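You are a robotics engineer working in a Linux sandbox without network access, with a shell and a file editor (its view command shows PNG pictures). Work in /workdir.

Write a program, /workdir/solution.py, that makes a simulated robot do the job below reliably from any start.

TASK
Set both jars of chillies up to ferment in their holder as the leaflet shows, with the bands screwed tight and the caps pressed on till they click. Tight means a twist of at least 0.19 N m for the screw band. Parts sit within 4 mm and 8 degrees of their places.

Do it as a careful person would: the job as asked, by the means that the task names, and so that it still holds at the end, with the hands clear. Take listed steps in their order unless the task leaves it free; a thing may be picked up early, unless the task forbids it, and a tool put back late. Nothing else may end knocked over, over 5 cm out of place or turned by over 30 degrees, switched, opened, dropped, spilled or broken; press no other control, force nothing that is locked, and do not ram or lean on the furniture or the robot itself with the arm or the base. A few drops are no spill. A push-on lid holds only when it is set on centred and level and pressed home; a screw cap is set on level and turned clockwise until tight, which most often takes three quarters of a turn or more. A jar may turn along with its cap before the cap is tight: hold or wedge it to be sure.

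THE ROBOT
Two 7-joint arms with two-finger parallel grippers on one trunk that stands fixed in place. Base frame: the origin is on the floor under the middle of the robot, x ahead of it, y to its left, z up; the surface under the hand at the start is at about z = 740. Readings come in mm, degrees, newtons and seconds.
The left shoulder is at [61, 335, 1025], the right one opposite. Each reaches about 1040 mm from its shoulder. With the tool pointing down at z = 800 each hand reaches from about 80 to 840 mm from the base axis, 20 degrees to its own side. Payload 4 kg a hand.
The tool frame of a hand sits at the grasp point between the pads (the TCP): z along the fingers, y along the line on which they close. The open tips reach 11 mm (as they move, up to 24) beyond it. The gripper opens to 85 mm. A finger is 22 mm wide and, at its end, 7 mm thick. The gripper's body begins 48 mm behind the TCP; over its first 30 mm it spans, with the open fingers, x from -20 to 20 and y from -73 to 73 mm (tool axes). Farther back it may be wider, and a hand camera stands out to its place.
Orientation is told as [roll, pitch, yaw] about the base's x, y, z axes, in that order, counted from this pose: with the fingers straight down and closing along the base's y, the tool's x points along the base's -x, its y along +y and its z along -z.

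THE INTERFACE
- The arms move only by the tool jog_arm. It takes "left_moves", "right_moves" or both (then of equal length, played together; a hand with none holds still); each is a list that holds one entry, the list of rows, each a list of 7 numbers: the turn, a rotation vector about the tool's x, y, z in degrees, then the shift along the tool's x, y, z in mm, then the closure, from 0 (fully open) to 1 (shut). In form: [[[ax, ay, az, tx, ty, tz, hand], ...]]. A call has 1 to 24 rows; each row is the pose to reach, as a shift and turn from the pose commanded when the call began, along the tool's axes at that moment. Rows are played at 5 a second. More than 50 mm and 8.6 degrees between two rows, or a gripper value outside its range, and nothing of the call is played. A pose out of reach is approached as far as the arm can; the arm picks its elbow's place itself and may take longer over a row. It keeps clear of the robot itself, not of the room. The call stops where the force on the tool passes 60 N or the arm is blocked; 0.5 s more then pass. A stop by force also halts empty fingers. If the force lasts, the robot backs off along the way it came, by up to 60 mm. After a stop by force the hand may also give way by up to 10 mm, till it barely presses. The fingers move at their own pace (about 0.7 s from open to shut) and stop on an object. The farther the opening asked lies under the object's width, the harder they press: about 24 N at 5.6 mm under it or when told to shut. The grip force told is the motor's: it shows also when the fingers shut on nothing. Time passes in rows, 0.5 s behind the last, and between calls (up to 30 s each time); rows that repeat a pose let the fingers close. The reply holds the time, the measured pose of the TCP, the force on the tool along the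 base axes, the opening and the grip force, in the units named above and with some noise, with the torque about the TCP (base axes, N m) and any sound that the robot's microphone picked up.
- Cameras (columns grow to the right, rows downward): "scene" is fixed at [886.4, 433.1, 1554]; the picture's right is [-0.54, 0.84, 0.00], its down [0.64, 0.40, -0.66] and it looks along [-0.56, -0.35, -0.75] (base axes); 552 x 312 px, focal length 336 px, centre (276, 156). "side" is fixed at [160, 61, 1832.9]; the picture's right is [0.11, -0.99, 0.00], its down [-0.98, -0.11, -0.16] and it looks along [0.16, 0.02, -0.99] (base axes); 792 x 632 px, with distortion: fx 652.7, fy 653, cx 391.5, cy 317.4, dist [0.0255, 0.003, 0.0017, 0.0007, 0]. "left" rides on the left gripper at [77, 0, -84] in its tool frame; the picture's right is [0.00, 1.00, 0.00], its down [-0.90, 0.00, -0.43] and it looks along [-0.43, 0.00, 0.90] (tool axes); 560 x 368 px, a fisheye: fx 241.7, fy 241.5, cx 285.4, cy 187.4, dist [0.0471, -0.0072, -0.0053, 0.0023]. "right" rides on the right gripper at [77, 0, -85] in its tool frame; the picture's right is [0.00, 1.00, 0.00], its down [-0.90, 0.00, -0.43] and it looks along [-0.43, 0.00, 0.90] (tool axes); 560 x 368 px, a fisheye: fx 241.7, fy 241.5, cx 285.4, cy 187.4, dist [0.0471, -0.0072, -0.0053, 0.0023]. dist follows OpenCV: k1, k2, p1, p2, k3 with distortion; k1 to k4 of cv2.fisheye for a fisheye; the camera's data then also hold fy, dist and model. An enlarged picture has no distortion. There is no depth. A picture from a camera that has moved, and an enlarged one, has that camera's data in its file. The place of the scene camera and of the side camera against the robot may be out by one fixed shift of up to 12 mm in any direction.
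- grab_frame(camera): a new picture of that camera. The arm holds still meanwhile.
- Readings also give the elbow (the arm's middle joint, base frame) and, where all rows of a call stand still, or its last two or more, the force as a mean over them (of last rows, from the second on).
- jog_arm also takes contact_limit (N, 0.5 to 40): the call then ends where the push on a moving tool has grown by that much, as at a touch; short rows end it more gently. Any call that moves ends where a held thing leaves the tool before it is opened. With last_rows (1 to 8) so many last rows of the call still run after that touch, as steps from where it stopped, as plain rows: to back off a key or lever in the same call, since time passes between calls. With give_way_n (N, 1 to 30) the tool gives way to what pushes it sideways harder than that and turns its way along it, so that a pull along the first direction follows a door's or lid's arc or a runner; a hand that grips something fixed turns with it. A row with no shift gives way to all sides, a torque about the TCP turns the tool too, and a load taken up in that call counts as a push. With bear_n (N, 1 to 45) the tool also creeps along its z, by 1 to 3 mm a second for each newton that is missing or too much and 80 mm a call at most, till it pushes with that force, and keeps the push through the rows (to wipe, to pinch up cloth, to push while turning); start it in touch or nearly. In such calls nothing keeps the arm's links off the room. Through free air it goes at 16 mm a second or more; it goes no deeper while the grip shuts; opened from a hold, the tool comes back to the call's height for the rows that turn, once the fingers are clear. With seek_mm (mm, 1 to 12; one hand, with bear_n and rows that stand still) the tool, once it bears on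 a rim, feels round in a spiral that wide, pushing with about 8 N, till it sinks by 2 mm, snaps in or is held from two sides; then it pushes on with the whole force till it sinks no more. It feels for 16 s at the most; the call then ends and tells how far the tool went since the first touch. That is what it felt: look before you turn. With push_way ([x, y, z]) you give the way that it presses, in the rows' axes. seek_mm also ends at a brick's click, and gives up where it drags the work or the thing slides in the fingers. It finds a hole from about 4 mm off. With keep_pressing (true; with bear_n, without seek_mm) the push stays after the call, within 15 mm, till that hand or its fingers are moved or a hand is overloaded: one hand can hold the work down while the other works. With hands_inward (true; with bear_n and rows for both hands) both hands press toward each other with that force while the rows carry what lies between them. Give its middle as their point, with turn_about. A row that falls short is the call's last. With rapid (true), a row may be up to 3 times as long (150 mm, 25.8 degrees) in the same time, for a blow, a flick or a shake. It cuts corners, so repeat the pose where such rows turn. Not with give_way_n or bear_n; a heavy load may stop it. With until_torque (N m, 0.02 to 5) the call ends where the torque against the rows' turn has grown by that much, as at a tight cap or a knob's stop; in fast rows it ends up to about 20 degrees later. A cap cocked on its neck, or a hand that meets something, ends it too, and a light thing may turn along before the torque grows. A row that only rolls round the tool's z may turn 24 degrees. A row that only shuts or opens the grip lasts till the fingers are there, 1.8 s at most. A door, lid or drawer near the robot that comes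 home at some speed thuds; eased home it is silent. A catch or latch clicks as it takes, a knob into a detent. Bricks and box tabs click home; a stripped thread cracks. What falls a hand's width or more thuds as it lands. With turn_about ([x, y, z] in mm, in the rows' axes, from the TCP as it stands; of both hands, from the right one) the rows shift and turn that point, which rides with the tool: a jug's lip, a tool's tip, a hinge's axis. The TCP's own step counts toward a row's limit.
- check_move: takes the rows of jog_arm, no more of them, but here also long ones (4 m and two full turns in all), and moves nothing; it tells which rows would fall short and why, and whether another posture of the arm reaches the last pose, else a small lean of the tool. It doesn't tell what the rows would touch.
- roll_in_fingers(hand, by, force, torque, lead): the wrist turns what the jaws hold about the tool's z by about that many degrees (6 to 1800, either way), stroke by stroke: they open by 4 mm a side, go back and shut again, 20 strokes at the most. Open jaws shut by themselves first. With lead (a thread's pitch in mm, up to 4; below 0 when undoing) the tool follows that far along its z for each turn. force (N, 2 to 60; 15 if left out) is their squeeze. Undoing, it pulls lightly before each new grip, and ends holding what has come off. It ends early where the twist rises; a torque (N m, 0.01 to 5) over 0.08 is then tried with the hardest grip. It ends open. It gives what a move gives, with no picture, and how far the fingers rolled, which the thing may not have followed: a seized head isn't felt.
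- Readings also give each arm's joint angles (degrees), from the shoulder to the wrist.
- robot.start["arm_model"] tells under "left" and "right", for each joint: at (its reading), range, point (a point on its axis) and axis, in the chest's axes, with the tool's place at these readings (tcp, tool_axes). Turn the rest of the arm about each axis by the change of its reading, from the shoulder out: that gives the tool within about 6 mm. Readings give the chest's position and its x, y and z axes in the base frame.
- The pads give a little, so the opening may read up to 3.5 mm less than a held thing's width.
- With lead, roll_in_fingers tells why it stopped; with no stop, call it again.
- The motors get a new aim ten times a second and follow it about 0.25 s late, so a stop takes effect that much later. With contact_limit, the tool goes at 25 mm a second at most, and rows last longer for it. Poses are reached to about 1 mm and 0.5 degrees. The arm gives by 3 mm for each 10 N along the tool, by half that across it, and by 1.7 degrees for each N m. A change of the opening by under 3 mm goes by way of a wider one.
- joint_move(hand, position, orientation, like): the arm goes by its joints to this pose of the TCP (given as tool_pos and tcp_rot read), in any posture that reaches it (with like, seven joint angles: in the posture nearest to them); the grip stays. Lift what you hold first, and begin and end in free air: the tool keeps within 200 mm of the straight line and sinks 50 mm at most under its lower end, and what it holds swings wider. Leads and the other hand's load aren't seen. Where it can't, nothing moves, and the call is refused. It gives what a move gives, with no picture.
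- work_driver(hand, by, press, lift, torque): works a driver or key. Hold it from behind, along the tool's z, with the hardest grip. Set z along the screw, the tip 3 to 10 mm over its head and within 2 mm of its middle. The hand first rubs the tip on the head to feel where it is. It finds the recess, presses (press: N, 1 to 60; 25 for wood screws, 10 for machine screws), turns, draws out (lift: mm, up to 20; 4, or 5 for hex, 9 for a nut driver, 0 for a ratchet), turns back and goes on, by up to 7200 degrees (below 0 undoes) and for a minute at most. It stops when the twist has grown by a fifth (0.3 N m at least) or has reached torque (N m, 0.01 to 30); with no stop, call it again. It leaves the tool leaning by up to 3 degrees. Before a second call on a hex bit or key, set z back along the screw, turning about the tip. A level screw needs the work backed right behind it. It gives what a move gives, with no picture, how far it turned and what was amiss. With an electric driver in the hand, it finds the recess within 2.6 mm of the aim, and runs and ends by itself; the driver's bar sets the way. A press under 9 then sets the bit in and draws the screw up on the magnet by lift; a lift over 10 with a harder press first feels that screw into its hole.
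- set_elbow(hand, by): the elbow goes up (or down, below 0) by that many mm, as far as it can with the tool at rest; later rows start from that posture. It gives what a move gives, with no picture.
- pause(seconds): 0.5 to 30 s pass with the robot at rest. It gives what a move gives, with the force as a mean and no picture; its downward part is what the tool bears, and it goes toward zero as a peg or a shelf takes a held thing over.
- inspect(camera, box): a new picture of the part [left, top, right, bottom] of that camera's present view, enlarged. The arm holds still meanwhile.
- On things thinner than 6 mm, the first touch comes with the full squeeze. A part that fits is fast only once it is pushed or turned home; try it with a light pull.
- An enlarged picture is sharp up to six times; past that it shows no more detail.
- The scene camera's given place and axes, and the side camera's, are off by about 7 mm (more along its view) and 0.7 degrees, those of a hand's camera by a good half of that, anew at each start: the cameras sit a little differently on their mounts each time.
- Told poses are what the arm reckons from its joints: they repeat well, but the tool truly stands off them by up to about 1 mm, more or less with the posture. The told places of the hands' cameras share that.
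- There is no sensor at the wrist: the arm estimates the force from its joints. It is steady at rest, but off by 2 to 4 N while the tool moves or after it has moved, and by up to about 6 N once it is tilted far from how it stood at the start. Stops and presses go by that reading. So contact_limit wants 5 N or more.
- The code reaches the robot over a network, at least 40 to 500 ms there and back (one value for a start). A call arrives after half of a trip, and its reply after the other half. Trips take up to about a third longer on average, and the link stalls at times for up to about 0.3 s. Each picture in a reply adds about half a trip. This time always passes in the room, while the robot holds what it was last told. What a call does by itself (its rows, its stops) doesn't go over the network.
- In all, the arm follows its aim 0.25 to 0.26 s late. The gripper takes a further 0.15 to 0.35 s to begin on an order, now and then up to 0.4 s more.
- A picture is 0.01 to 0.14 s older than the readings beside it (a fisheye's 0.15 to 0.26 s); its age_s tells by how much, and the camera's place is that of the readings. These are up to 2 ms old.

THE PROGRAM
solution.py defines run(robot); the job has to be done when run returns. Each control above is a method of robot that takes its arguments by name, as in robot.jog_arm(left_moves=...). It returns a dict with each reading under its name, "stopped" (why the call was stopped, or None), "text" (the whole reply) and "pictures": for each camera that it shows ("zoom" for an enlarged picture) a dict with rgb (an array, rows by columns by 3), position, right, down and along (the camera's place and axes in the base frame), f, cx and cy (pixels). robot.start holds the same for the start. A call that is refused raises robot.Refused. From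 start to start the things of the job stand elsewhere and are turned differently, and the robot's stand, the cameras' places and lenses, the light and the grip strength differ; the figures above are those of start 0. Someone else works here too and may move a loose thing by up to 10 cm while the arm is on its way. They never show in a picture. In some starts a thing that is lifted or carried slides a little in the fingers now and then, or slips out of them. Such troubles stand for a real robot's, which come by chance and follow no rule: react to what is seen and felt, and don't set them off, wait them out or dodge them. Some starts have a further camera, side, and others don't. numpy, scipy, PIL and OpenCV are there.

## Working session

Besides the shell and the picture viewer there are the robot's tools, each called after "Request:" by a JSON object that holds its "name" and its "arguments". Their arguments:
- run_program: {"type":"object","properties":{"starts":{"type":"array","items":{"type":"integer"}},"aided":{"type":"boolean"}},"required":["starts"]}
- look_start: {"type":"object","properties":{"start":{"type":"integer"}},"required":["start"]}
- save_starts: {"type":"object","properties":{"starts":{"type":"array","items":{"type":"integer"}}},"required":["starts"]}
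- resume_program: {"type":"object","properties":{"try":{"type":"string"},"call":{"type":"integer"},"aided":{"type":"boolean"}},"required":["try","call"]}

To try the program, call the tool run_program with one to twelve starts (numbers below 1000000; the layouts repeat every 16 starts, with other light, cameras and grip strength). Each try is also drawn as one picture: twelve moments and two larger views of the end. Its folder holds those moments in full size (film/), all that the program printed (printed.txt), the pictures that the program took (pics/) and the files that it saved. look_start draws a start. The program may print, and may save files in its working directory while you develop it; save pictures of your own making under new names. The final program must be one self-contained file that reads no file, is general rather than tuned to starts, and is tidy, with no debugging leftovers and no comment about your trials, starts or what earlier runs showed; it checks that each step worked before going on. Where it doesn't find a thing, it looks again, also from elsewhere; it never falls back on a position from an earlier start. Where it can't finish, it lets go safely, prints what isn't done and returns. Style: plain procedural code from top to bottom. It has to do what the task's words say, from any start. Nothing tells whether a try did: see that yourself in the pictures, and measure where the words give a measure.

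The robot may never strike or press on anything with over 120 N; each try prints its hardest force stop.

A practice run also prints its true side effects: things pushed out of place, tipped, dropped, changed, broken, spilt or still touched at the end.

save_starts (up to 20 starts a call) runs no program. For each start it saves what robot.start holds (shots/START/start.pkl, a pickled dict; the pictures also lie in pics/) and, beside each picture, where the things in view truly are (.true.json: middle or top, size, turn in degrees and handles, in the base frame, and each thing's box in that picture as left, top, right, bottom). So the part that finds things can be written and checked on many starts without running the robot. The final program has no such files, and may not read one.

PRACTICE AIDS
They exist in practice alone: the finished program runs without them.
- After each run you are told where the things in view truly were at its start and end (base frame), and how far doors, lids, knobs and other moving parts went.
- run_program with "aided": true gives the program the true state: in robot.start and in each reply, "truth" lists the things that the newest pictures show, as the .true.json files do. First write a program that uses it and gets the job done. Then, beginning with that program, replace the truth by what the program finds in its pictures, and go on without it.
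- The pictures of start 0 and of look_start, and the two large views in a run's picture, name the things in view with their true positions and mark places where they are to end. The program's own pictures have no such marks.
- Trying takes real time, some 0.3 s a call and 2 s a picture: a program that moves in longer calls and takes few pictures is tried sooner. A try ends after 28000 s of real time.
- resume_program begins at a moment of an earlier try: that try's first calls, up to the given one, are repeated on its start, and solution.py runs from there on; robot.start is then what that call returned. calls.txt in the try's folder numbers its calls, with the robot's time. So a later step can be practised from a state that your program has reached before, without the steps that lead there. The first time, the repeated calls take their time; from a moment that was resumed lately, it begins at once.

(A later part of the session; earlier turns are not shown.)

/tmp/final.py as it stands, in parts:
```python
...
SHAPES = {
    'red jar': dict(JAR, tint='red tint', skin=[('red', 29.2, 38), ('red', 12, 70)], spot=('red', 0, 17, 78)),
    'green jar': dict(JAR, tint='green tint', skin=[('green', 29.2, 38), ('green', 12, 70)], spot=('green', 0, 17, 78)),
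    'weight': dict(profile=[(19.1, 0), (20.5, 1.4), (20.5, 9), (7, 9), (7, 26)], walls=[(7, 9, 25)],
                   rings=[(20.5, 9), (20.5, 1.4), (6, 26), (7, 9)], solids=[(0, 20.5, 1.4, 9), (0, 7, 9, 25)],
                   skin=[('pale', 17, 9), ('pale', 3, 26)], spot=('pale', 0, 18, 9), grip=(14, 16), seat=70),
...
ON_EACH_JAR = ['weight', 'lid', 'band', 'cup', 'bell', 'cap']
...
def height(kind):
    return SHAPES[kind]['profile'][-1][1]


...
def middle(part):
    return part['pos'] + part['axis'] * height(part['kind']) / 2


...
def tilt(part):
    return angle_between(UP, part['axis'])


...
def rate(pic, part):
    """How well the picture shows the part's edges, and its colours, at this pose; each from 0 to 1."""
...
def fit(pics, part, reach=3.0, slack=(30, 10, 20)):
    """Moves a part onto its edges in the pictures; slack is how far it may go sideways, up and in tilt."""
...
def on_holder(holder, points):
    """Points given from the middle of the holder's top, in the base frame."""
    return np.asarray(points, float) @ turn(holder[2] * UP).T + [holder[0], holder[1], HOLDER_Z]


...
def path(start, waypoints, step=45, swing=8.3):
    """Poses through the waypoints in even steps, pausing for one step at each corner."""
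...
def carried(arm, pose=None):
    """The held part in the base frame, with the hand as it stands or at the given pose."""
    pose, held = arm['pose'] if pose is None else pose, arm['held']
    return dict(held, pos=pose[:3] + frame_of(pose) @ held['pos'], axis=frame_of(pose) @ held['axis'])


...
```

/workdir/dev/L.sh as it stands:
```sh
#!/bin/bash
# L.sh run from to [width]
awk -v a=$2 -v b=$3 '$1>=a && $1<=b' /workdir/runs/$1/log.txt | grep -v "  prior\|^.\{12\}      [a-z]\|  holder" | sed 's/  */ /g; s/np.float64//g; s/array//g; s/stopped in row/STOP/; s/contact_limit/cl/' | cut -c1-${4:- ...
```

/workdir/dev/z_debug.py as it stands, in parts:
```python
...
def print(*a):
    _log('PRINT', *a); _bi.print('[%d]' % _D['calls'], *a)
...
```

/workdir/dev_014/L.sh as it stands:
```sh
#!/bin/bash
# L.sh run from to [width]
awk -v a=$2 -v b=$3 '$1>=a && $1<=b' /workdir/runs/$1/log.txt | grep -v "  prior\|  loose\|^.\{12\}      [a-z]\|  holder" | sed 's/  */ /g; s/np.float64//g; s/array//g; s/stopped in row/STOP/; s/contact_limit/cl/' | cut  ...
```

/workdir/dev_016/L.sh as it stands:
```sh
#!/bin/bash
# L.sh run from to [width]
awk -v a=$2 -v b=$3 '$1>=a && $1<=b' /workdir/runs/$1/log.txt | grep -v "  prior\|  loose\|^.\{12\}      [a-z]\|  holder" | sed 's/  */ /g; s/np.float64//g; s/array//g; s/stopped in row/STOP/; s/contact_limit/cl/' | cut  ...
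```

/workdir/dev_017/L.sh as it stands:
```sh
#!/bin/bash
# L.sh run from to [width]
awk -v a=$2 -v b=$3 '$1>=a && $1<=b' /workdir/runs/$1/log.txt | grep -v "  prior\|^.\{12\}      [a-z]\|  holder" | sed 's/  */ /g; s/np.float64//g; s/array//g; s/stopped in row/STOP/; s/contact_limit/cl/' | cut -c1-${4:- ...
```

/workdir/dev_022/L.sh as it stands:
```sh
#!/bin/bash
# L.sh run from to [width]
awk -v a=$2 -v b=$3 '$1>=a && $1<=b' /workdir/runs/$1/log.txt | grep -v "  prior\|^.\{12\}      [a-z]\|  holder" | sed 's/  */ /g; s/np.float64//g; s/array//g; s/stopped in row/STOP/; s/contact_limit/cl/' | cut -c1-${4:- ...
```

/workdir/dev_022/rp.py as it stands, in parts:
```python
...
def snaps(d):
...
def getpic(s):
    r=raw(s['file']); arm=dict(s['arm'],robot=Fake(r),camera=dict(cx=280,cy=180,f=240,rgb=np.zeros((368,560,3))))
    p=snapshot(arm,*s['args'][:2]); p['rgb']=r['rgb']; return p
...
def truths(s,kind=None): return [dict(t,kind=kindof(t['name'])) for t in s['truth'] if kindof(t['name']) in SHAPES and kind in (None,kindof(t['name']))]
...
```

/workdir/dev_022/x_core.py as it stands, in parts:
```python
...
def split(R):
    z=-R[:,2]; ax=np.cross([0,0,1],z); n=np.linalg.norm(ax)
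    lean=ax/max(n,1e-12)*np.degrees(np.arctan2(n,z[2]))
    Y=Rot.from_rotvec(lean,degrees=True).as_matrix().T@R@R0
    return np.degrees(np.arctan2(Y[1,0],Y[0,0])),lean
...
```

```bash
cd /workdir; cat > dev/wd.py <<'E'
import sys
exec(open('/workdir/dev/rp.py').read())
for d in sorted(glob.glob('/workdir/runs/%s*'%sys.argv[1])):
    S=snaps(d); steps=[(int(l.split()[0]),l.split()[3][0]+l.split()[-1]) for l in open(d+'/log.txt') if '=====' in l]
    for jar in ('red jar','green jar'):
        out=[];last=None
        for s in S:
            T=truths(s); J=[t for t in T if t['kind']==jar]
            if not J: continue
            J=J[0]; B=[t for t in T if t['kind']==(sys.argv[2] if len(sys.argv)>2 else 'weight') and np.hypot(*(np.array(t['centre'])-J['centre'])[:2])<8 and t['centre'][2]<(912 if len(sys.argv)>2 else 847)]
            if B:
                o=np.array(B[0]['centre'][:2])
                if last is None or np.abs(o-last).max()>1.1: out.append('%d(%s):%s'%(s['call'],[n for c,n in steps if c<s['call']][-1],(o-J['centre'][:2]).astype(int).tolist())); last=o
        if len(out)>1: print(os.path.basename(d)[4:],jar[0],' '.join(out))
E
python3 dev/wd.py 024; python3 dev/wd.py 022; echo; dev/L.sh 024_start148 84 125 150 | grep -v "MEAS\|loose\|grasp\|CLOSE"
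```

```text
start113 r 143(rweight):[0, 0] 237(rband):[1, 0]
start113 g 164(gweight):[-2, -2] 288(gband):[-2, -2]
start129 r 132(rweight):[-1, 0] 249(gband):[-1, 0]
start129 g 153(gweight):[0, 0] 300(gcup):[-1, 0]
start140 g 169(gweight):[-1, 0] 337(gcup):[-1, 0]
start142 g 167(gweight):[0, 2] 296(gband):[1, 3]
start143 r 144(rweight):[0, 0] 261(gband):[-1, 1]
start143 g 165(gweight):[-1, -1] 312(gcup):[-1, -1]
start144 r 140(rweight):[1, 0] 223(rband):[2, 0] 257(gband):[1, -1]
start148 r 156(rweight):[1, 0] 254(rband):[2, 1]
start128 r 132(rweight):[-1, -1] 263(gband):[-1, 0]
start130 g 151(gweight):[0, 0] 277(gband):[0, 1]
start131 r 162(rweight):[0, 0] 244(rband):[1, -1]
start133 g 153(gweight):[0, 0] 293(gcup):[0, -1]
start137 g 151(gweight):[0, -1] 273(gband):[0, 0] 308(gcup):[0, -1]
start138 r 145(rweight):[-1, 0] 257(rband):[-1, -1]
start140 r 142(rweight):[0, -1] 235(rband):[-1, -1] 286(rband):[0, 2] 338(rband):[0, -1] 383(gband):[1, 1]
start141 r 129(rweight):[1, 2] 229(rband):[0, 0] 244(rband):[0, 1]

 84 127.5 mv r [ 355.5 -139. 814. -269.9 0. -0.1] e [-0. 0.4 -0.3] F [1.8, 2.3, 1.6] Tz 0.2 w 76.3 {'cl': 8} 
 85 129.6 mv r [ 355.6 -139.2 814.6 -269.9 0. -0.1] e F [1.0, 1.7, 1.3] Tz 0.04 w 56.4 
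 86 130.5 mv r [ 355.4 -139.1 844.2 -269.9 0. -0.1] e [-0.1 0.2 -0. ] F [2.1, 1.0, -2.5] Tz 0.04 w 56.4 
 86 130.5 SPOT [-90.2 -5. -12. ] cpu 0.1
 87 134.7 mv r [ 380.5 0.2 844.8 -180.4 0. -0. ] e [ 0.2 -0.3 0.6] F [2.1, 1.5, -3.5] Tz -0.02 w 56.4 
 88 136.4 mv r [ 380.3 0.5 883. -179.9 -0.1 -0. ] e [-0. -0. 0.4] F [-0.1, 1.8, -3.2] Tz 0.04 w 56.4 
 89 136.4 HELD green jar [380.3 0.7 819.3] tilt 0.7 score 0.73 | err [0.5 0.1 0.3] tilt 0 yaw -166.0 tool [-0. -0.3 63.7] [0.3 0.8]
 90 136.4 TARGET [470.4 6. ] pocket [470.4 6. ]
 91 138.8 mv r [ 470.6 6.7 867.9 -180. -0.8 -0.1] e [ 0.5 0.1 -0.8] F [1.0, 0.1, -3.2] Tz 0.11 w 56.4 
 92 139.8 mv r [ 470.2 6.5 848.4 -179.9 -0.8 -0.1] e [ 0.1 -0.1 -0.3] F [1.9, 1.1, -1.7] Tz 0.15 w 56.4 
 93 142.4 mv r [ 470.3 6.6 827.1 -179.9 -0.8 -0.1] e [0.2 0. 4.2] F [2.1, -0.2, -3.0] Tz 0.07 w 56.4 {'cl': 6} STOP 9 (right hand): the force on the t
 93 142.4 LOWER above 4.4 foot [470.4 6. 1.4]
 94 143.8 mv r [ 470.3 6.7 827.2 -179.9 -0.8 -0.1] e F [2.8, 0.1, -1.1] Tz 0.01 w 72.1 
 95 145.0 mv r [ 470.2 6.5 861.8 -180. -0.8 -0.1] e [-0.1 -0.1 -0.3] F [0.3, 1.7, 0.2] Tz 0.09 w 72.1 
 96 146.7 mv r [ 455.1 6. 930.5 -180. 0. -0. ] e [-0.2 -0. 0. ] F [4.2, 0.2, 1.0] Tz -0.04 w 72.1 
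 97 146.7 PLACED green jar [470.5 6.4 762. ] tilt 0.0 score 0.73 | err [ 0.5 0.4 -0. ] tilt 0 yaw -166.0 shift [ 0.1 0.4 -0. ]
 97 146.7 ===== red jar red jar
 98 150.6 mv r [ 430.3 -470.6 1079.1 -180. 0.1 0. ] e [ 0.3 -0.6 -0.9] F [2.5, 1.6, -1.1] Tz 0.09 w 72.1 {'rough': True} 
 100 153.4 mv l [ 483.3 433.8 913.3 -270. -0. -0.1] e [ 0.3 -0.4 -0.4] F [-0.2, -0.7, -2.2] Tz 0.19 w 76.3 
 104 156.7 mv l [ 483. 434.1 878.7 -270. 0. -0. ] e [ 0.1 -0.1 -0.4] F [0.3, 0.3, -0.9] Tz -0.01 w 76.3 
 106 160.5 mv l [ 483. 435.1 813.8 -270. 0. -0. ] e [-0. 1. -0.5] F [0.2, -0.3, 0.7] Tz 0.03 w 76.3 {'cl': 8} 
 107 162.3 mv l [ 483.3 434.8 813.8 -270. 0. -0. ] e F [-0.1, -0.3, -0.7] Tz 0.06 w 57.1 
 108 163.3 mv l [ 483.7 435. 844.6 -270. 0. -0. ] e [0.7 0.6 0.4] F [-1.0, -0.2, -6.9] Tz 0.04 w 57.1 
 108 163.3 SPOT [-79.8 95. -12. ] cpu 0.1
 110 169.6 mv l [ 390.1 211. 844. -179.8 0.1 -0.1] e [-0.2 -0. -0.3] F [-0.7, 0.7, -3.1] Tz 0.05 w 56.8 
 111 172.6 mv l [ 390.2 210.9 881.9 -179.8 0.1 -0.1] e [-0.1 -0.1 0.1] F [-0.2, 0.6, -4.2] Tz 0.12 w 56.8 
 112 172.6 HELD red jar [392.6 211.2 820. ] tilt 2.0 score 0.49 | err [1.2 0.8 2.9] tilt 0 yaw 12.0 tool [ 2.3 -0.2 62. ] [ 2. -0.8]
 113 172.6 TARGET [471.1 115.9] pocket [471.1 115.9]
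 114 175.9 mv l [ 466.8 114.9 866.7 -180. 0.8 -2. ] e [ 0.1 0.1 -0.1] F [0.6, 0.0, -3.4] Tz 0.03 w 56.8 
 115 176.9 mv l [ 466.7 114.7 846.2 -180.1 0.8 -1.9] e [ 0. -0.1 -0.6] F [0.1, 0.8, -2.8] Tz 0.22 w 56.8 
 116 178.5 mv l [ 466.5 114.6 838.1 -180. 0.8 -1.9] e [-0.2 -0.2 16.6] F [-1.5, 1.5, -2.9] Tz 0.05 w 56.8 {'cl': 6} STOP 5 (left hand): the force on t
 117 179.6 mv l [ 466.4 114.2 838. -180.1 0.8 -2. ] e [-0.1 -0.4 17.2] F [-0.4, 1.6, -3.2] Tz 0.03 w 56.8 {'cl': 7} STOP 3 (left hand): the force on t
 117 179.6 LOWER above 17.2 foot [470.9 115.2 14.2]
 118 197.4 mv l [ 464.3 114.8 826.4 -180.4 0.1 -3. ] e F [9.5, -3.3, 3.5] Tz 0.0 w 55.9 {'seek_mm': 3, 'bear_n': 12} 
 119 198.6 mv l [ 458.7 118.7 846.3 -179.9 1. -2.1] e [-5.6 3.9 -5.1] F [1.5, 0.9, -4.4] Tz -0.08 w 55.9 
 119 198.6 SPOT [-89.8 -25. -12. ] cpu 0.1
 120 201.4 mv l [ 381.4 91.1 846.3 -179.8 -0.1 0.2] e [0.1 0.2 0. ] F [0.0, 0.2, -3.4] Tz 0.06 w 55.9 
 121 203.6 mv l [ 381.1 90.6 881. -180.3 -0.1 0.1] e [-0.2 -0.3 0. ] F [-0.9, 0.6, -4.5] Tz 0.14 w 55.9 
 122 203.6 HELD red jar [382.1 90.2 816.8] tilt 3.9 score 0.51 | err [ 1.1 0.7 -0.3] tilt 2 yaw 14.0 tool [ 1.1 0.3 64.2] [ 3.4 -1.6]
 123 203.6 TARGET None pocket [465.9 117.4]
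 123 203.6 SPOT [-88. -35. -12.] cpu 0.1
 124 205.5 mv l [ 377.9 82.2 880.2 -180.3 -0.1 0.1] e [ 0. -0.2 -0.8] F [-0.4, 0.6, -4.0] Tz 0.09 w 55.9 
 125 206.7 mv l [ 377.8 82. 883.5 -180.3 -0.1 0.1] e [-0.1 -0.4 -0.5] F [-1.7, -0.2, -3.8] Tz 0.12 w 55.9 
```

```bash
cd /workdir; cat > /tmp/t2.py <<'E'
exec(open('/workdir/dev/rp.py').read())
items=[]
for d in sorted(glob.glob('/workdir/runs/024_*'))+sorted(glob.glob('/workdir/runs/022_*')):
    seen=set()
    for s in snaps(d):
        if s['by']=='measure_held' and 'jar' in s['arm']['held']['kind'] and s['arm']['held']['kind'] not in seen:
            k=s['arm']['held']['kind']; seen.add(k); T=truths(s,k)[0]
            pic=getpic(s); part=carried(s['arm']); p0=rate(pic,part)[0]
            a=fit([pic],part,2,(10,10,10)); b=fit([pic],part,2,(10,1,1))
            f=lambda p:'%s t%.1f e%.2f'%(np.round(middle(p)-T['centre'],1),tilt(p),p.get('edges',p0))
            print(os.path.basename(d)[2:3],os.path.basename(d)[9:],k[0],'T%d'%T['tilt'],f(part),'|',f(a),'|',f(b))
E
python3 /tmp/t2.py; grep "PLACED weight" runs/024_start142/log.txt | sed 's/  */ /g'
```

```text
4 113 g T0 [-1.1  0.2  0.4] t0.1 e0.71 | [-1.1 -0.2  0.1] t0.3 e0.77 | [-1.1 -0.2  0.2] t0.2 e0.79
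4 113 r T0 [-0.5  0.1 -0.1] t0.2 e0.76 | [-0.6  0.9 -0.9] t1.6 e0.60 | [-0.3  0.9 -0.4] t0.1 e0.66
4 129 g T0 [ 0.1  0.5 -0.1] t0.2 e0.75 | [ 0.3  1.2 -0.9] t0.2 e0.76 | [ 0.4  1.2 -0.7] t0.3 e0.77
4 129 r T0 [ 0.3 -0.1 -0. ] t0.1 e0.91 | [ 0.8 -0.4 -0.5] t0.4 e0.77 | [ 0.9 -0.4 -0.4] t0.0 e0.75
4 136 g T0 [-0.8 -0.8  0.3] t0.3 e0.82 | [-0.6 -1.2  1. ] t0.4 e0.88 | [-0.7 -1.2  0.9] t0.3 e0.88
4 136 r T0 [-1.3  0.4 -0.3] t0.2 e0.65 | [ 1.   1.  -0.8] t0.1 e0.78 | [ 1.1  1.  -0.7] t0.2 e0.78
4 140 g T0 [0.7 0.5 0.2] t0.1 e0.91 | [ 1.   0.6 -0.1] t1.0 e0.88 | [ 1.   0.7 -0.1] t0.4 e0.88
4 140 r T0 [-2.   1.1 -0.5] t0.3 e0.78 | [-1.3  0.4 -0.8] t0.5 e0.71 | [-1.2  0.4 -0.7] t0.5 e0.71
4 142 g T0 [ 1.   0.3 -0.2] t0.1 e0.94 | [-0.   0.4  0.2] t0.3 e0.85 | [-0.1  0.4  0.1] t0.3 e0.85
4 142 r T0 [-0.1 -0.1 -0.2] t0.2 e0.63 | [-0.1  0.3 -0.2] t0.2 e0.76 | [-0.1  0.3 -0.2] t0.2 e0.76
4 143 g T0 [ 0.  -0.  -0.1] t0.2 e0.94 | [-0.2  0.5  0. ] t0.5 e0.65 | [-0.3  0.5 -0.1] t0.4 e0.68
4 143 r T0 [-0.7  0.3  0.4] t0.0 e0.74 | [ 0.4  0.4 -0.2] t0.1 e0.81 | [ 0.5  0.4 -0.2] t0.2 e0.80
4 144 g T0 [-1.  -0.  -0.1] t0.2 e0.83 | [-0.9 -0.7 -0.1] t1.1 e0.87 | [-0.9 -0.7 -0.2] t0.3 e0.79
4 144 r T0 [ 0.7 -1.  -0.4] t0.0 e0.94 | [-0.4 -0.3 -0.3] t0.3 e0.80 | [-0.5 -0.4 -0.3] t0.2 e0.78
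4 148 g T0 [ 0.5  0.5 -0.6] t0.2 e0.79 | [0.5 0.1 0.3] t0.7 e0.80 | [0.4 0.2 0.1] t0.0 e0.71
4 148 r T0 [-2.1 -0.1  1.1] t0.1 e0.68 | [1.2 0.8 2.9] t2.0 e0.60 | [0.4 1.  0.7] t0.6 e0.58
2 128 g T0 [-0.8  0.7 -0.4] t0.1 e0.65 | [-0.3  0.7  0.1] t0.7 e0.69 | [-0.6  0.8 -0.7] t0.3 e0.65
2 128 r T0 [-1.3 -1.1  0.9] t0.2 e0.92 | [-0.8 -1.2 -0.1] t0.2 e0.79 | [-0.7 -1.2  0.2] t0.3 e0.77
2 129 g T0 [0.1 0.6 0. ] t0.2 e0.65 | [-0.   0.7 -1.2] t0.7 e0.82 | [ 0.1  0.8 -1. ] t0.4 e0.80
2 129 r T0 [ 0.4 -1.   0.5] t0.3 e0.87 | [ 1.2 -0.9 -0. ] t0.1 e0.86 | [ 1.3 -0.9  0.1] t0.2 e0.86
2 130 g T0 [-0.9 -0.2 -0.1] t0.4 e0.82 | [-0.3  0.4 -0.9] t0.8 e0.75 | [-0.2  0.5 -0.6] t0.6 e0.71
2 130 r T0 [-0.3 -0.   0.2] t0.4 e0.92 | [-0.2  0.3  0. ] t0.6 e0.72 | [-0.2  0.3  0. ] t0.5 e0.72
2 131 g T0 [-0.4 -0.4 -0.1] t0.1 e0.76 | [-1.5 -0.8  0.4] t0.5 e0.86 | [-1.6 -0.8  0.2] t0.4 e0.85
2 131 r T2 [-0.2  0.3 -0. ] t0.3 e0.72 | [-1.4 -0.4 -0.3] t2.1 e0.78 | [-1.1 -0.3 -0.2] t0.6 e0.54
2 133 g T0 [-2.   0.1 -0.1] t0.2 e0.90 | [-0.8 -1.2 -0.3] t0.3 e0.76 | [-0.7 -1.2 -0.3] t0.2 e0.76
2 133 r T0 [-1.3  0.2 -0.4] t0.1 e0.70 | [-0.8 -1.2 -0.9] t0.2 e0.93 | [-0.8 -1.2 -0.8] t0.2 e0.94
2 135 g T0 [ 0.3  1.  -0.4] t0.4 e0.76 | [-0.4  0.7 -0.8] t0.8 e0.85 | [-0.3  0.8 -0.7] t0.6 e0.82
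2 135 r T19 [0.  0.1 4.1] t20.1 e0.94 | [-0.2  1.5 -2.3] t20.7 e0.93 | [2.2 1.6 4. ] t19.6 e0.76
2 136 g T0 [-0.6 -1.1  0.1] t0.3 e0.82 | [-1.1 -1.5 -0.3] t0.4 e0.85 | [-1.1 -1.5 -0.2] t0.4 e0.86
2 136 r T0 [-0.4 -0.4  0.1] t0.5 e0.69 | [1.1 0.3 0.9] t0.2 e0.81 | [0.9 0.2 0.6] t0.0 e0.79
2 137 g T0 [-0.7  0.7 -0.3] t0.3 e0.82 | [-0.5  1.5  0.7] t0.9 e0.74 | [-0.9  1.5 -0.2] t0.4 e0.71
2 137 r T0 [ 0.5 -0.5 -0.9] t0.2 e0.91 | [0.2 0.7 0. ] t0.5 e0.82 | [ 0.   0.7 -0.4] t0.2 e0.81
2 138 g T0 [-0.3  0.5 -0.2] t0.1 e0.96 | [-0.1  0.6 -0.6] t0.3 e0.86 | [-0.1  0.6 -0.5] t0.2 e0.88
2 138 r T0 [0.2 0.5 0.5] t0.2 e0.70 | [ 0.3 -0.9 -0.3] t0.3 e0.75 | [ 0.4 -0.8 -0.1] t0.3 e0.75
2 139 g T0 [-0.5  0.4 -0.4] t0.2 e0.90 | [-0.3 -0.1 -0.6] t0.2 e0.79 | [-0.3 -0.1 -0.5] t0.3 e0.78
2 139 r T0 [1.2 0.3 0.2] t0.3 e0.85 | [0.2 0.  0.3] t0.9 e0.81 | [ 0.2 -0.   0.3] t0.7 e0.82
2 140 g T0 [-0.3  0.6 -0.2] t0.1 e0.91 | [-0.1  0.7 -0.3] t0.8 e0.86 | [-0.1  0.7 -0.4] t0.3 e0.84
2 140 r T0 [-2.3  1.1  0.1] t0.4 e0.78 | [-1.4  0.6 -0. ] t0.4 e0.72 | [-1.4  0.5 -0. ] t0.4 e0.72
2 141 g T0 [ 1.5 -0.7  0.1] t0.3 e0.81 | [-0.4 -1.8 -0.4] t0.5 e0.81 | [-0.3 -1.8 -0.3] t0.5 e0.81
2 141 r T0 [-0.3 -0.1 -0.4] t0.0 e0.54 | [-0.1 -1.2 -0.7] t0.1 e0.85 | [-0.  -1.2 -0.7] t0.1 e0.85
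 146 219.6 PLACED weight [570.2 165.5 832.5] tilt 0.1 score 0.97 | err [0.2 0.5 0.5] tilt 0 yaw -104.0 shift [ 0. -0.2 0.5]
 167 250.0 PLACED weight [570.3 56.6 832.2] tilt 0.3 score 0.98 | err [ 0.3 -0.5 0.2] tilt 0 yaw 77.0 shift [0.3 0.8 0.2]
```

```bash
cd /workdir; for d in runs/016_* runs/022_* runs/024_*; do [ $d = runs/022_start129 ] && continue; awk -v d=${d:5} '/=====/{k=$NF} /LOWER/{low=$0} /seek_mm/{s=$0; sub(/.*LOWER/,"",low); gsub(/ +/," ",s); sub(/.* mv/,"",s); print d,$1,k,low,"->",substr(s,1,75)}' $d/log.txt; done | sed 's/  */ /g'; echo; for d in runs/022_* runs/024_*; do [ $d = runs/022_start129 ] && continue; awk '/=====/{k=$NF; n=0} /cl|contact_limit/{if(k=="jar" && /contact_limit.: [67]/) n++} /PLACED/{if(k=="jar") printf "%d ", n}' $d/log.txt; done; echo; dev/L.sh 022_start138 88 103 150 | grep "HELD\|TARGET\|LOWER\|cl'\|seek"; dev/L.sh 022_start131 100 125 150 | grep "HELD\|TARGET\|LOWER\|cl'\|seek"
```

```text
016_start119 123 jar above 16.4 foot [520.2 15.5 13.4] -> l [518.3 26.2 825.9 -95.2 -24.1 0.8] e F [3.1, -1.2, -0.8] Tz -0.07 w 57.6
016_start124 106 jar above 20.8 foot [540.1 -46.7 17.8] -> r [ 543.1 -44.4 843.8 -180.4 0.2 -0.1] e F [-4.2, 0.9, 5.9] Tz 0.0 w 56.4 
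016_start124 114 jar above 20.8 foot [538.9 -46. 17.8] -> r [ 539.7 -49.9 844.1 -180.6 0.1 -0.4] e F [-1.2, -2.0, 5.5] Tz 0.01 w 56.
016_start124 122 jar above 21.2 foot [538.4 -46.9 18.2] -> r [ 540. -50.4 844.2 -181.2 0.4 -0.3] e F [0.5, 0.5, 3.6] Tz 0.1 w 56.4 {'
016_start124 130 jar above 21.2 foot [533.5 -46.6 18.2] -> r [ 534.9 -49.8 843.9 -181.9 0.1 -0.1] e F [-0.5, 0.4, 5.8] Tz 0.1 w 56.4 
016_start124 138 jar above 21.3 foot [544.9 -46.2 18.3] -> r [ 546.6 -49.8 844.1 -180.9 0.3 -0.6] e F [-1.7, -1.3, 6.2] Tz -0.06 w 56
016_start124 146 jar above 21.3 foot [538.7 -47.8 18.3] -> r [ 539.2 -50.9 844. -181.7 0.1 -0.3] e F [-0.3, -1.7, 3.0] Tz -0.01 w 56.
016_start124 171 jar above 21.0 foot [540.5 -47.3 18. ] -> r [ 541.1 -50.7 843.7 -182.2 -0. -0.3] e F [-0.4, 1.0, 3.9] Tz 0.03 w 56.0
016_start124 179 jar above 21.2 foot [543.8 -46. 18.2] -> r [ 546.7 -45.1 844.2 -179.6 0.2 -0.1] e F [-2.9, 1.1, 4.8] Tz -0.03 w 56.
016_start124 187 jar above 21.2 foot [538.2 -46.8 18.2] -> r [ 540.5 -49.5 844.2 -180.6 0.2 -0.3] e F [0.7, 1.3, 5.2] Tz 0.07 w 56.0 
016_start124 195 jar above 21.2 foot [538.5 -47.3 18.2] -> r [ 541.8 -46.7 844.1 -179.6 0.2 -0.1] e F [-2.6, 1.3, 3.8] Tz 0.06 w 56.0
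016_start124 203 jar above 20.8 foot [539.7 -47.5 17.8] -> r [ 539.6 -50.6 844.1 -181.3 0.1 -0.8] e F [2.2, -1.1, 4.1] Tz -0.06 w 56.
016_start124 211 jar above 20.9 foot [534.8 -47.1 17.9] -> r [ 534.6 -50.5 844.1 -181. 0.1 -0.9] e F [0.1, -1.3, 3.6] Tz -0.08 w 56.0
022_start128 89 jar above 19.1 foot [470.2 6.1 16.1] -> r [ 467.1 6.8 826.3 -178.9 -0.3 -1.1] e F [4.8, -6.8, 7.0] Tz 0.14 w 55.9 
022_start131 119 jar above 19.4 foot [519.7 213.9 16.4] -> l [ 519.2 217. 837.2 -180.1 -1.7 1.5] e F [0.5, -0.8, -2.3] Tz 0.19 w 56.7
022_start131 127 jar above 15.6 foot [518.3 214. 12.6] -> l [ 524.5 216.7 827.5 -178.2 -0.2 5.8] e F [-3.5, -7.4, 4.9] Tz 0.03 w 56.
022_start133 91 jar above 15.1 foot [569. 104.5 12.1] -> l [ 568.1 106.2 826.6 -179.5 -0.1 -0.7] e F [1.0, 0.7, -0.8] Tz -0.04 w 57
022_start135 92 jar above 14.7 foot [520. -94.9 11.7] -> r [ 522. -94. 825.8 -178.2 -0.2 -0.1] e F [-3.4, 0.0, 6.3] Tz 0.07 w 57.5 
022_start135 117 jar above 14.4 foot [521.2 15.8 11.4] -> l [ 514.4 9.5 829.1 -334. 10.7 -17.5] e F [-0.8, 0.2, -3.9] Tz -0.27 w 56.
022_start138 96 jar above 6.1 foot [520.9 -44.4 3.1] -> r [ 516.6 -44.8 830.1 -176.7 -0.6 0.3] e F [2.8, -0.3, 7.0] Tz 0.3 w 56.0 
022_start141 105 jar above 15.5 foot [520.6 213.4 12.5] -> l [ 518.6 214.9 826.2 -179.8 0.1 -1.1] e F [0.5, 0.6, -0.9] Tz 0.06 w 58.1
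024_start113 119 jar above 18.0 foot [519.9 65.8 15. ] -> l [ 518.3 65.7 827.5 -178.8 -0.4 -2.8] e F [1.8, -0.1, -1.4] Tz 0.06 w 57.
024_start136 95 jar above 16.1 foot [469.8 -45.1 13.1] -> r [ 468.9 -45.3 826.1 -181.7 -0.1 -0.7] e F [-0.5, 0.6, -2.4] Tz -0.06 w 5
024_start144 116 jar above 15.8 foot [470.2 115.8 12.8] -> l [ 469.3 115.2 826.2 -179.7 0.3 -1.1] e F [-0.3, -1.3, -3.8] Tz -0.08 w 5
024_start148 118 jar above 17.2 foot [470.9 115.2 14.2] -> l [ 464.3 114.8 826.4 -180.4 0.1 -3. ] e F [9.5, -3.3, 3.5] Tz 0.0 w 55.9 
024_start148 132 jar above 14.9 foot [465.5 116.5 11.9] -> l [ 459.7 116.5 826.3 -181.4 0.3 -5.1] e F [2.6, 1.4, 1.7] Tz -0.04 w 55.9

2 1 1 1 2 4 2 1 2 2 1 1 1 2 3 1 1 1 1 1 2 2 1 2 1 1 2 1 1 1 1 1 1 1 1 2 1 4 
 91 184.7 HELD green jar [483.1 -44.3 817.4] tilt 0.3 score 0.77 | err [-0.1 0.6 -0.6] tilt 0 yaw -108.0 tool [ 0.7 -0.1 64.6] [-0.1 0. ]
 92 184.7 TARGET [520.5 -44.3] pocket [520.5 -44.3]
 94 191.5 mv r [ 520.2 -44.7 829.7 -179.9 0.1 0.2] e [ 0.2 -0.2 5.8] F [0.0, -1.2, -2.2] Tz 0.28 w 56.0 {'cl': 6} STOP 9 (right hand): the force on th
 95 193.3 mv r [ 520.5 -44.6 829.7 -179.9 0.1 0.2] e [0.3 0.1 6.1] F [-0.1, -1.0, -2.1] Tz 0.24 w 56.0 {'cl': 7} STOP 3 (right hand): the force on the
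 95 193.3 LOWER above 6.1 foot [520.9 -44.4 3.1]
 96 211.0 mv r [ 516.6 -44.8 830.1 -176.7 -0.6 0.3] e F [2.8, -0.3, 7.0] Tz 0.3 w 56.0 {'seek_mm': 3, 'bear_n': 12} 
 99 214.8 HELD green jar [484.3 -44.3 814.1] tilt 1.4 score 0.84 | err [ 0.1 0.6 -0.9] tilt 1 yaw -105.0 tool [ 1.6 -0.6 68.5] [-1.3 0.3]
 100 214.8 TARGET [517.7 -45.2] pocket [517.7 -45.2]
 102 222.0 mv r [ 518.1 -45.3 829.8 -179.9 -0.2 1.3] e [0.4 0.1 2. ] F [-1.0, -1.8, 2.3] Tz 0.38 w 56.0 {'cl': 6} 
 102 222.0 LOWER above 2.3 foot [518.1 -45. -0.7]
 110 206.8 mv l [ 660.7 443.6 809.7 -178. -0.5 16.1] e [-0. -0.9 0.3] F [1.5, -0.1, 0.8] Tz 0.07 w 76.8 {'cl': 8} 
 114 216.8 HELD red jar [482.3 214.3 818.7] tilt 2.1 score 0.76 | err [-1.4 -0.4 -0.3] tilt 2 yaw 169.0 tool [-0.2 0.2 64.5] [-1.9 0.6]
 115 216.8 TARGET [519.2 214.3] pocket [519.2 214.3]
 117 221.6 mv l [ 521.9 215. 842.6 -180. -0.8 1.7] e [ 0.3 -0.1 19.4] F [1.0, -0.4, -3.0] Tz 0.11 w 56.7 {'cl': 6} STOP 5 (left hand): the force on th
 118 222.9 mv l [ 521.8 215. 842.8 -180. -0.8 1.7] e [-0.1 0. 19.4] F [0.5, 0.5, -1.6] Tz 0.04 w 56.7 {'cl': 7} STOP 3 (left hand): the force on the t
 118 222.9 LOWER above 19.4 foot [519.7 213.9 16.4]
 119 225.8 mv l [ 519.2 217. 837.2 -180.1 -1.7 1.5] e F [0.5, -0.8, -2.3] Tz 0.19 w 56.7 {'seek_mm': 3, 'bear_n': 12} STOP 3 (left hand): it sank and 
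 122 229.2 HELD red jar [484.5 212. 817.1] tilt 5.8 score 0.74 | err [-1.5 0. -2.2] tilt 5 yaw 168.0 tool [ 2.2 1.4 66. ] [-5.8 -1. ]
 123 229.2 TARGET [519.4 214.4] pocket [519.4 214.4]
 125 234.2 mv l [ 522.9 214.2 840.5 -180.1 1.1 5.8] e [-1. -0.5 15.7] F [1.3, -0.2, -1.3] Tz 0.12 w 56.1 {'cl': 6} STOP 6 (left hand): the force on th
```

```bash
cd /workdir; cat > dev/bias.py <<'E'
import sys
exec(open('/workdir/dev/rp.py').read())
first={};last={}
for d in sum([sorted(glob.glob('/workdir/runs/%s_*'%r)) for r in sys.argv[1:]],[]):
    S=snaps(d); H=None
    for s in S:
        for t in s['truth']:
            if t['name']=='jar holder': H=t
        if H is None: continue
        h=[H['centre'][0],H['centre'][1],H['yaw']+90]
        for t in truths(s):
            for side in (-1,1):
                p=on_holder(h,[0,55*side,0]); o=np.array(t['centre'][:2])-p[:2]
                if np.hypot(*o)<12 and abs(t['centre'][2]-(762+SHAPES[t['kind']]['seat']+height(t['kind'])/2))<7:
                    k=(t['kind'].split()[-1],d,side); first.setdefault(k,o); last[k]=o
for kind in ['jar']+ON_EACH_JAR:
    F=np.array([v for k,v in first.items() if k[0]==kind]); L=np.array([v for k,v in last.items() if k[0]==kind])
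    print(kind,len(F),'first',F.mean(0),F.std(0),'last',L.mean(0),L.std(0),'change',(L-F).std(0),'max',np.hypot(*L.T).max().round(1))
E
python3 dev/bias.py 022 024; grep -h "bear_n': 1[09]" runs/024_*/log.txt | sed 's/  */ /g' | cut -c1-140 | head -16
```

```text
jar 38 first [0.23 0.32] [0.58 0.61] last [-0.47 -0.08] [0.59 0.53] change [0.94 0.75] max 1.4
weight 38 first [-0.03  0.16] [0.53 0.71] last [-0.37  0.05] [1.13 0.95] change [1.06 0.97] max 3.2
lid 37 first [0.19 0.14] [0.56 0.62] last [-0.49 -0.03] [0.59 0.64] change [0.77 0.92] max 2.2
band 37 first [-0.03  0.19] [0.55 0.65] last [-0.51 -0.08] [0.55 0.54] change [0.79 0.72] max 1.4
cup 37 first [-0.08  0.03] [0.74 0.54] last [-0.65 -0.05] [0.7  0.61] change [0.5  0.49] max 2.2
bell 37 first [ 0.35 -0.03] [1.14 1.03] last [-0.41 -0.14] [1.1  0.84] change [0.59 0.61] max 4.1
cap 37 first [-0.65 -0.05] [0.7  0.61] last [-0.65 -0.05] [0.7  0.61] change [0. 0.] max 2.2
 424 681.2 mv r [ 518.4 -44.2 947.1 -180.1 -0.2 0.4] e F [-2.0, 1.2, 10.8] Tz -0.04 w 38.9 {'bear_n': 10} 
 447 716.7 mv l [517.9 68.6 946. -50.6 -10.4 -9.7] e F [-0.3, 0.5, 9.8] Tz 0.06 w 38.9 {'bear_n': 10} 
 396 610.3 mv r [ 520.7 -45.5 947.2 -179.9 0.2 0.3] e F [0.5, 2.1, 10.0] Tz 0.03 w 38.7 {'bear_n': 10} 
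 421 648.1 mv l [ 514.4 65.7 947.5 -370.4 -2.4 -14. ] e F [-0.8, -0.1, 8.4] Tz -0.08 w 38.7 {'bear_n': 10} 
 423 643.0 mv r [463.4 -43.3 946.4 -24.6 -4.6 -12.3] e F [-1.9, -0.4, 12.0] Tz 0.06 w 38.8 {'bear_n': 10} 
 447 677.0 mv l [ 468.6 65.4 946.3 -179.9 -0.3 0.5] e F [-1.4, -1.9, 9.8] Tz -0.01 w 38.4 {'bear_n': 10} 
 436 854.8 mv r [ 569.4 -45.9 947.1 -180. 0.3 0.1] e F [1.4, 0.4, 11.0] Tz -0.04 w 38.8 {'bear_n': 10} 
 458 893.5 mv l [ 567.9 66.9 946.8 -180. -0.2 0.2] e F [1.6, 0.0, 9.9] Tz -0.38 w 38.8 {'bear_n': 10} 
 424 643.2 mv l [ 569. 54.8 947.3 -179.8 -0.1 0.6] e F [0.5, -1.6, 11.3] Tz 0.14 w 38.8 {'bear_n': 10} 
 445 670.9 mv l [ 570.4 165.3 946.6 -180.2 -0.1 0.5] e F [0.4, -2.2, 11.4] Tz 0.33 w 38.8 {'bear_n': 10} 
 422 655.4 mv l [ 569.6 55.1 947.2 -180.1 -0.1 1.6] e F [0.6, 0.1, 9.5] Tz 0.28 w 38.5 {'bear_n': 10} 
 443 682.5 mv l [ 569.4 165.6 947.8 -180. -0.6 0.3] e F [3.2, 0.1, 7.9] Tz -0.01 w 38.5 {'bear_n': 10} 
 446 716.4 mv r [ 470.7 4.1 947.8 -179.9 0.2 0.6] e F [2.6, -0.7, 9.5] Tz 0.04 w 38.4 {'bear_n': 10} 
 469 749.5 mv l [ 471.4 119.1 949. -108.4 -13. 4.1] e F [0.7, 1.0, 10.4] Tz -0.01 w 38.4 {'bear_n': 10} 
 446 685.7 mv l [ 468.9 7.3 947.1 -179.8 -0.5 0.2] e F [1.9, 1.4, 10.2] Tz 0.04 w 38.4 {'bear_n': 10} 
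 468 712.1 mv l [ 470.8 126. 949.8 -127.9 -16.4 8.5] e F [0.2, -0.2, 9.7] Tz -0.01 w 38.8 {'bear_n': 10} 
```

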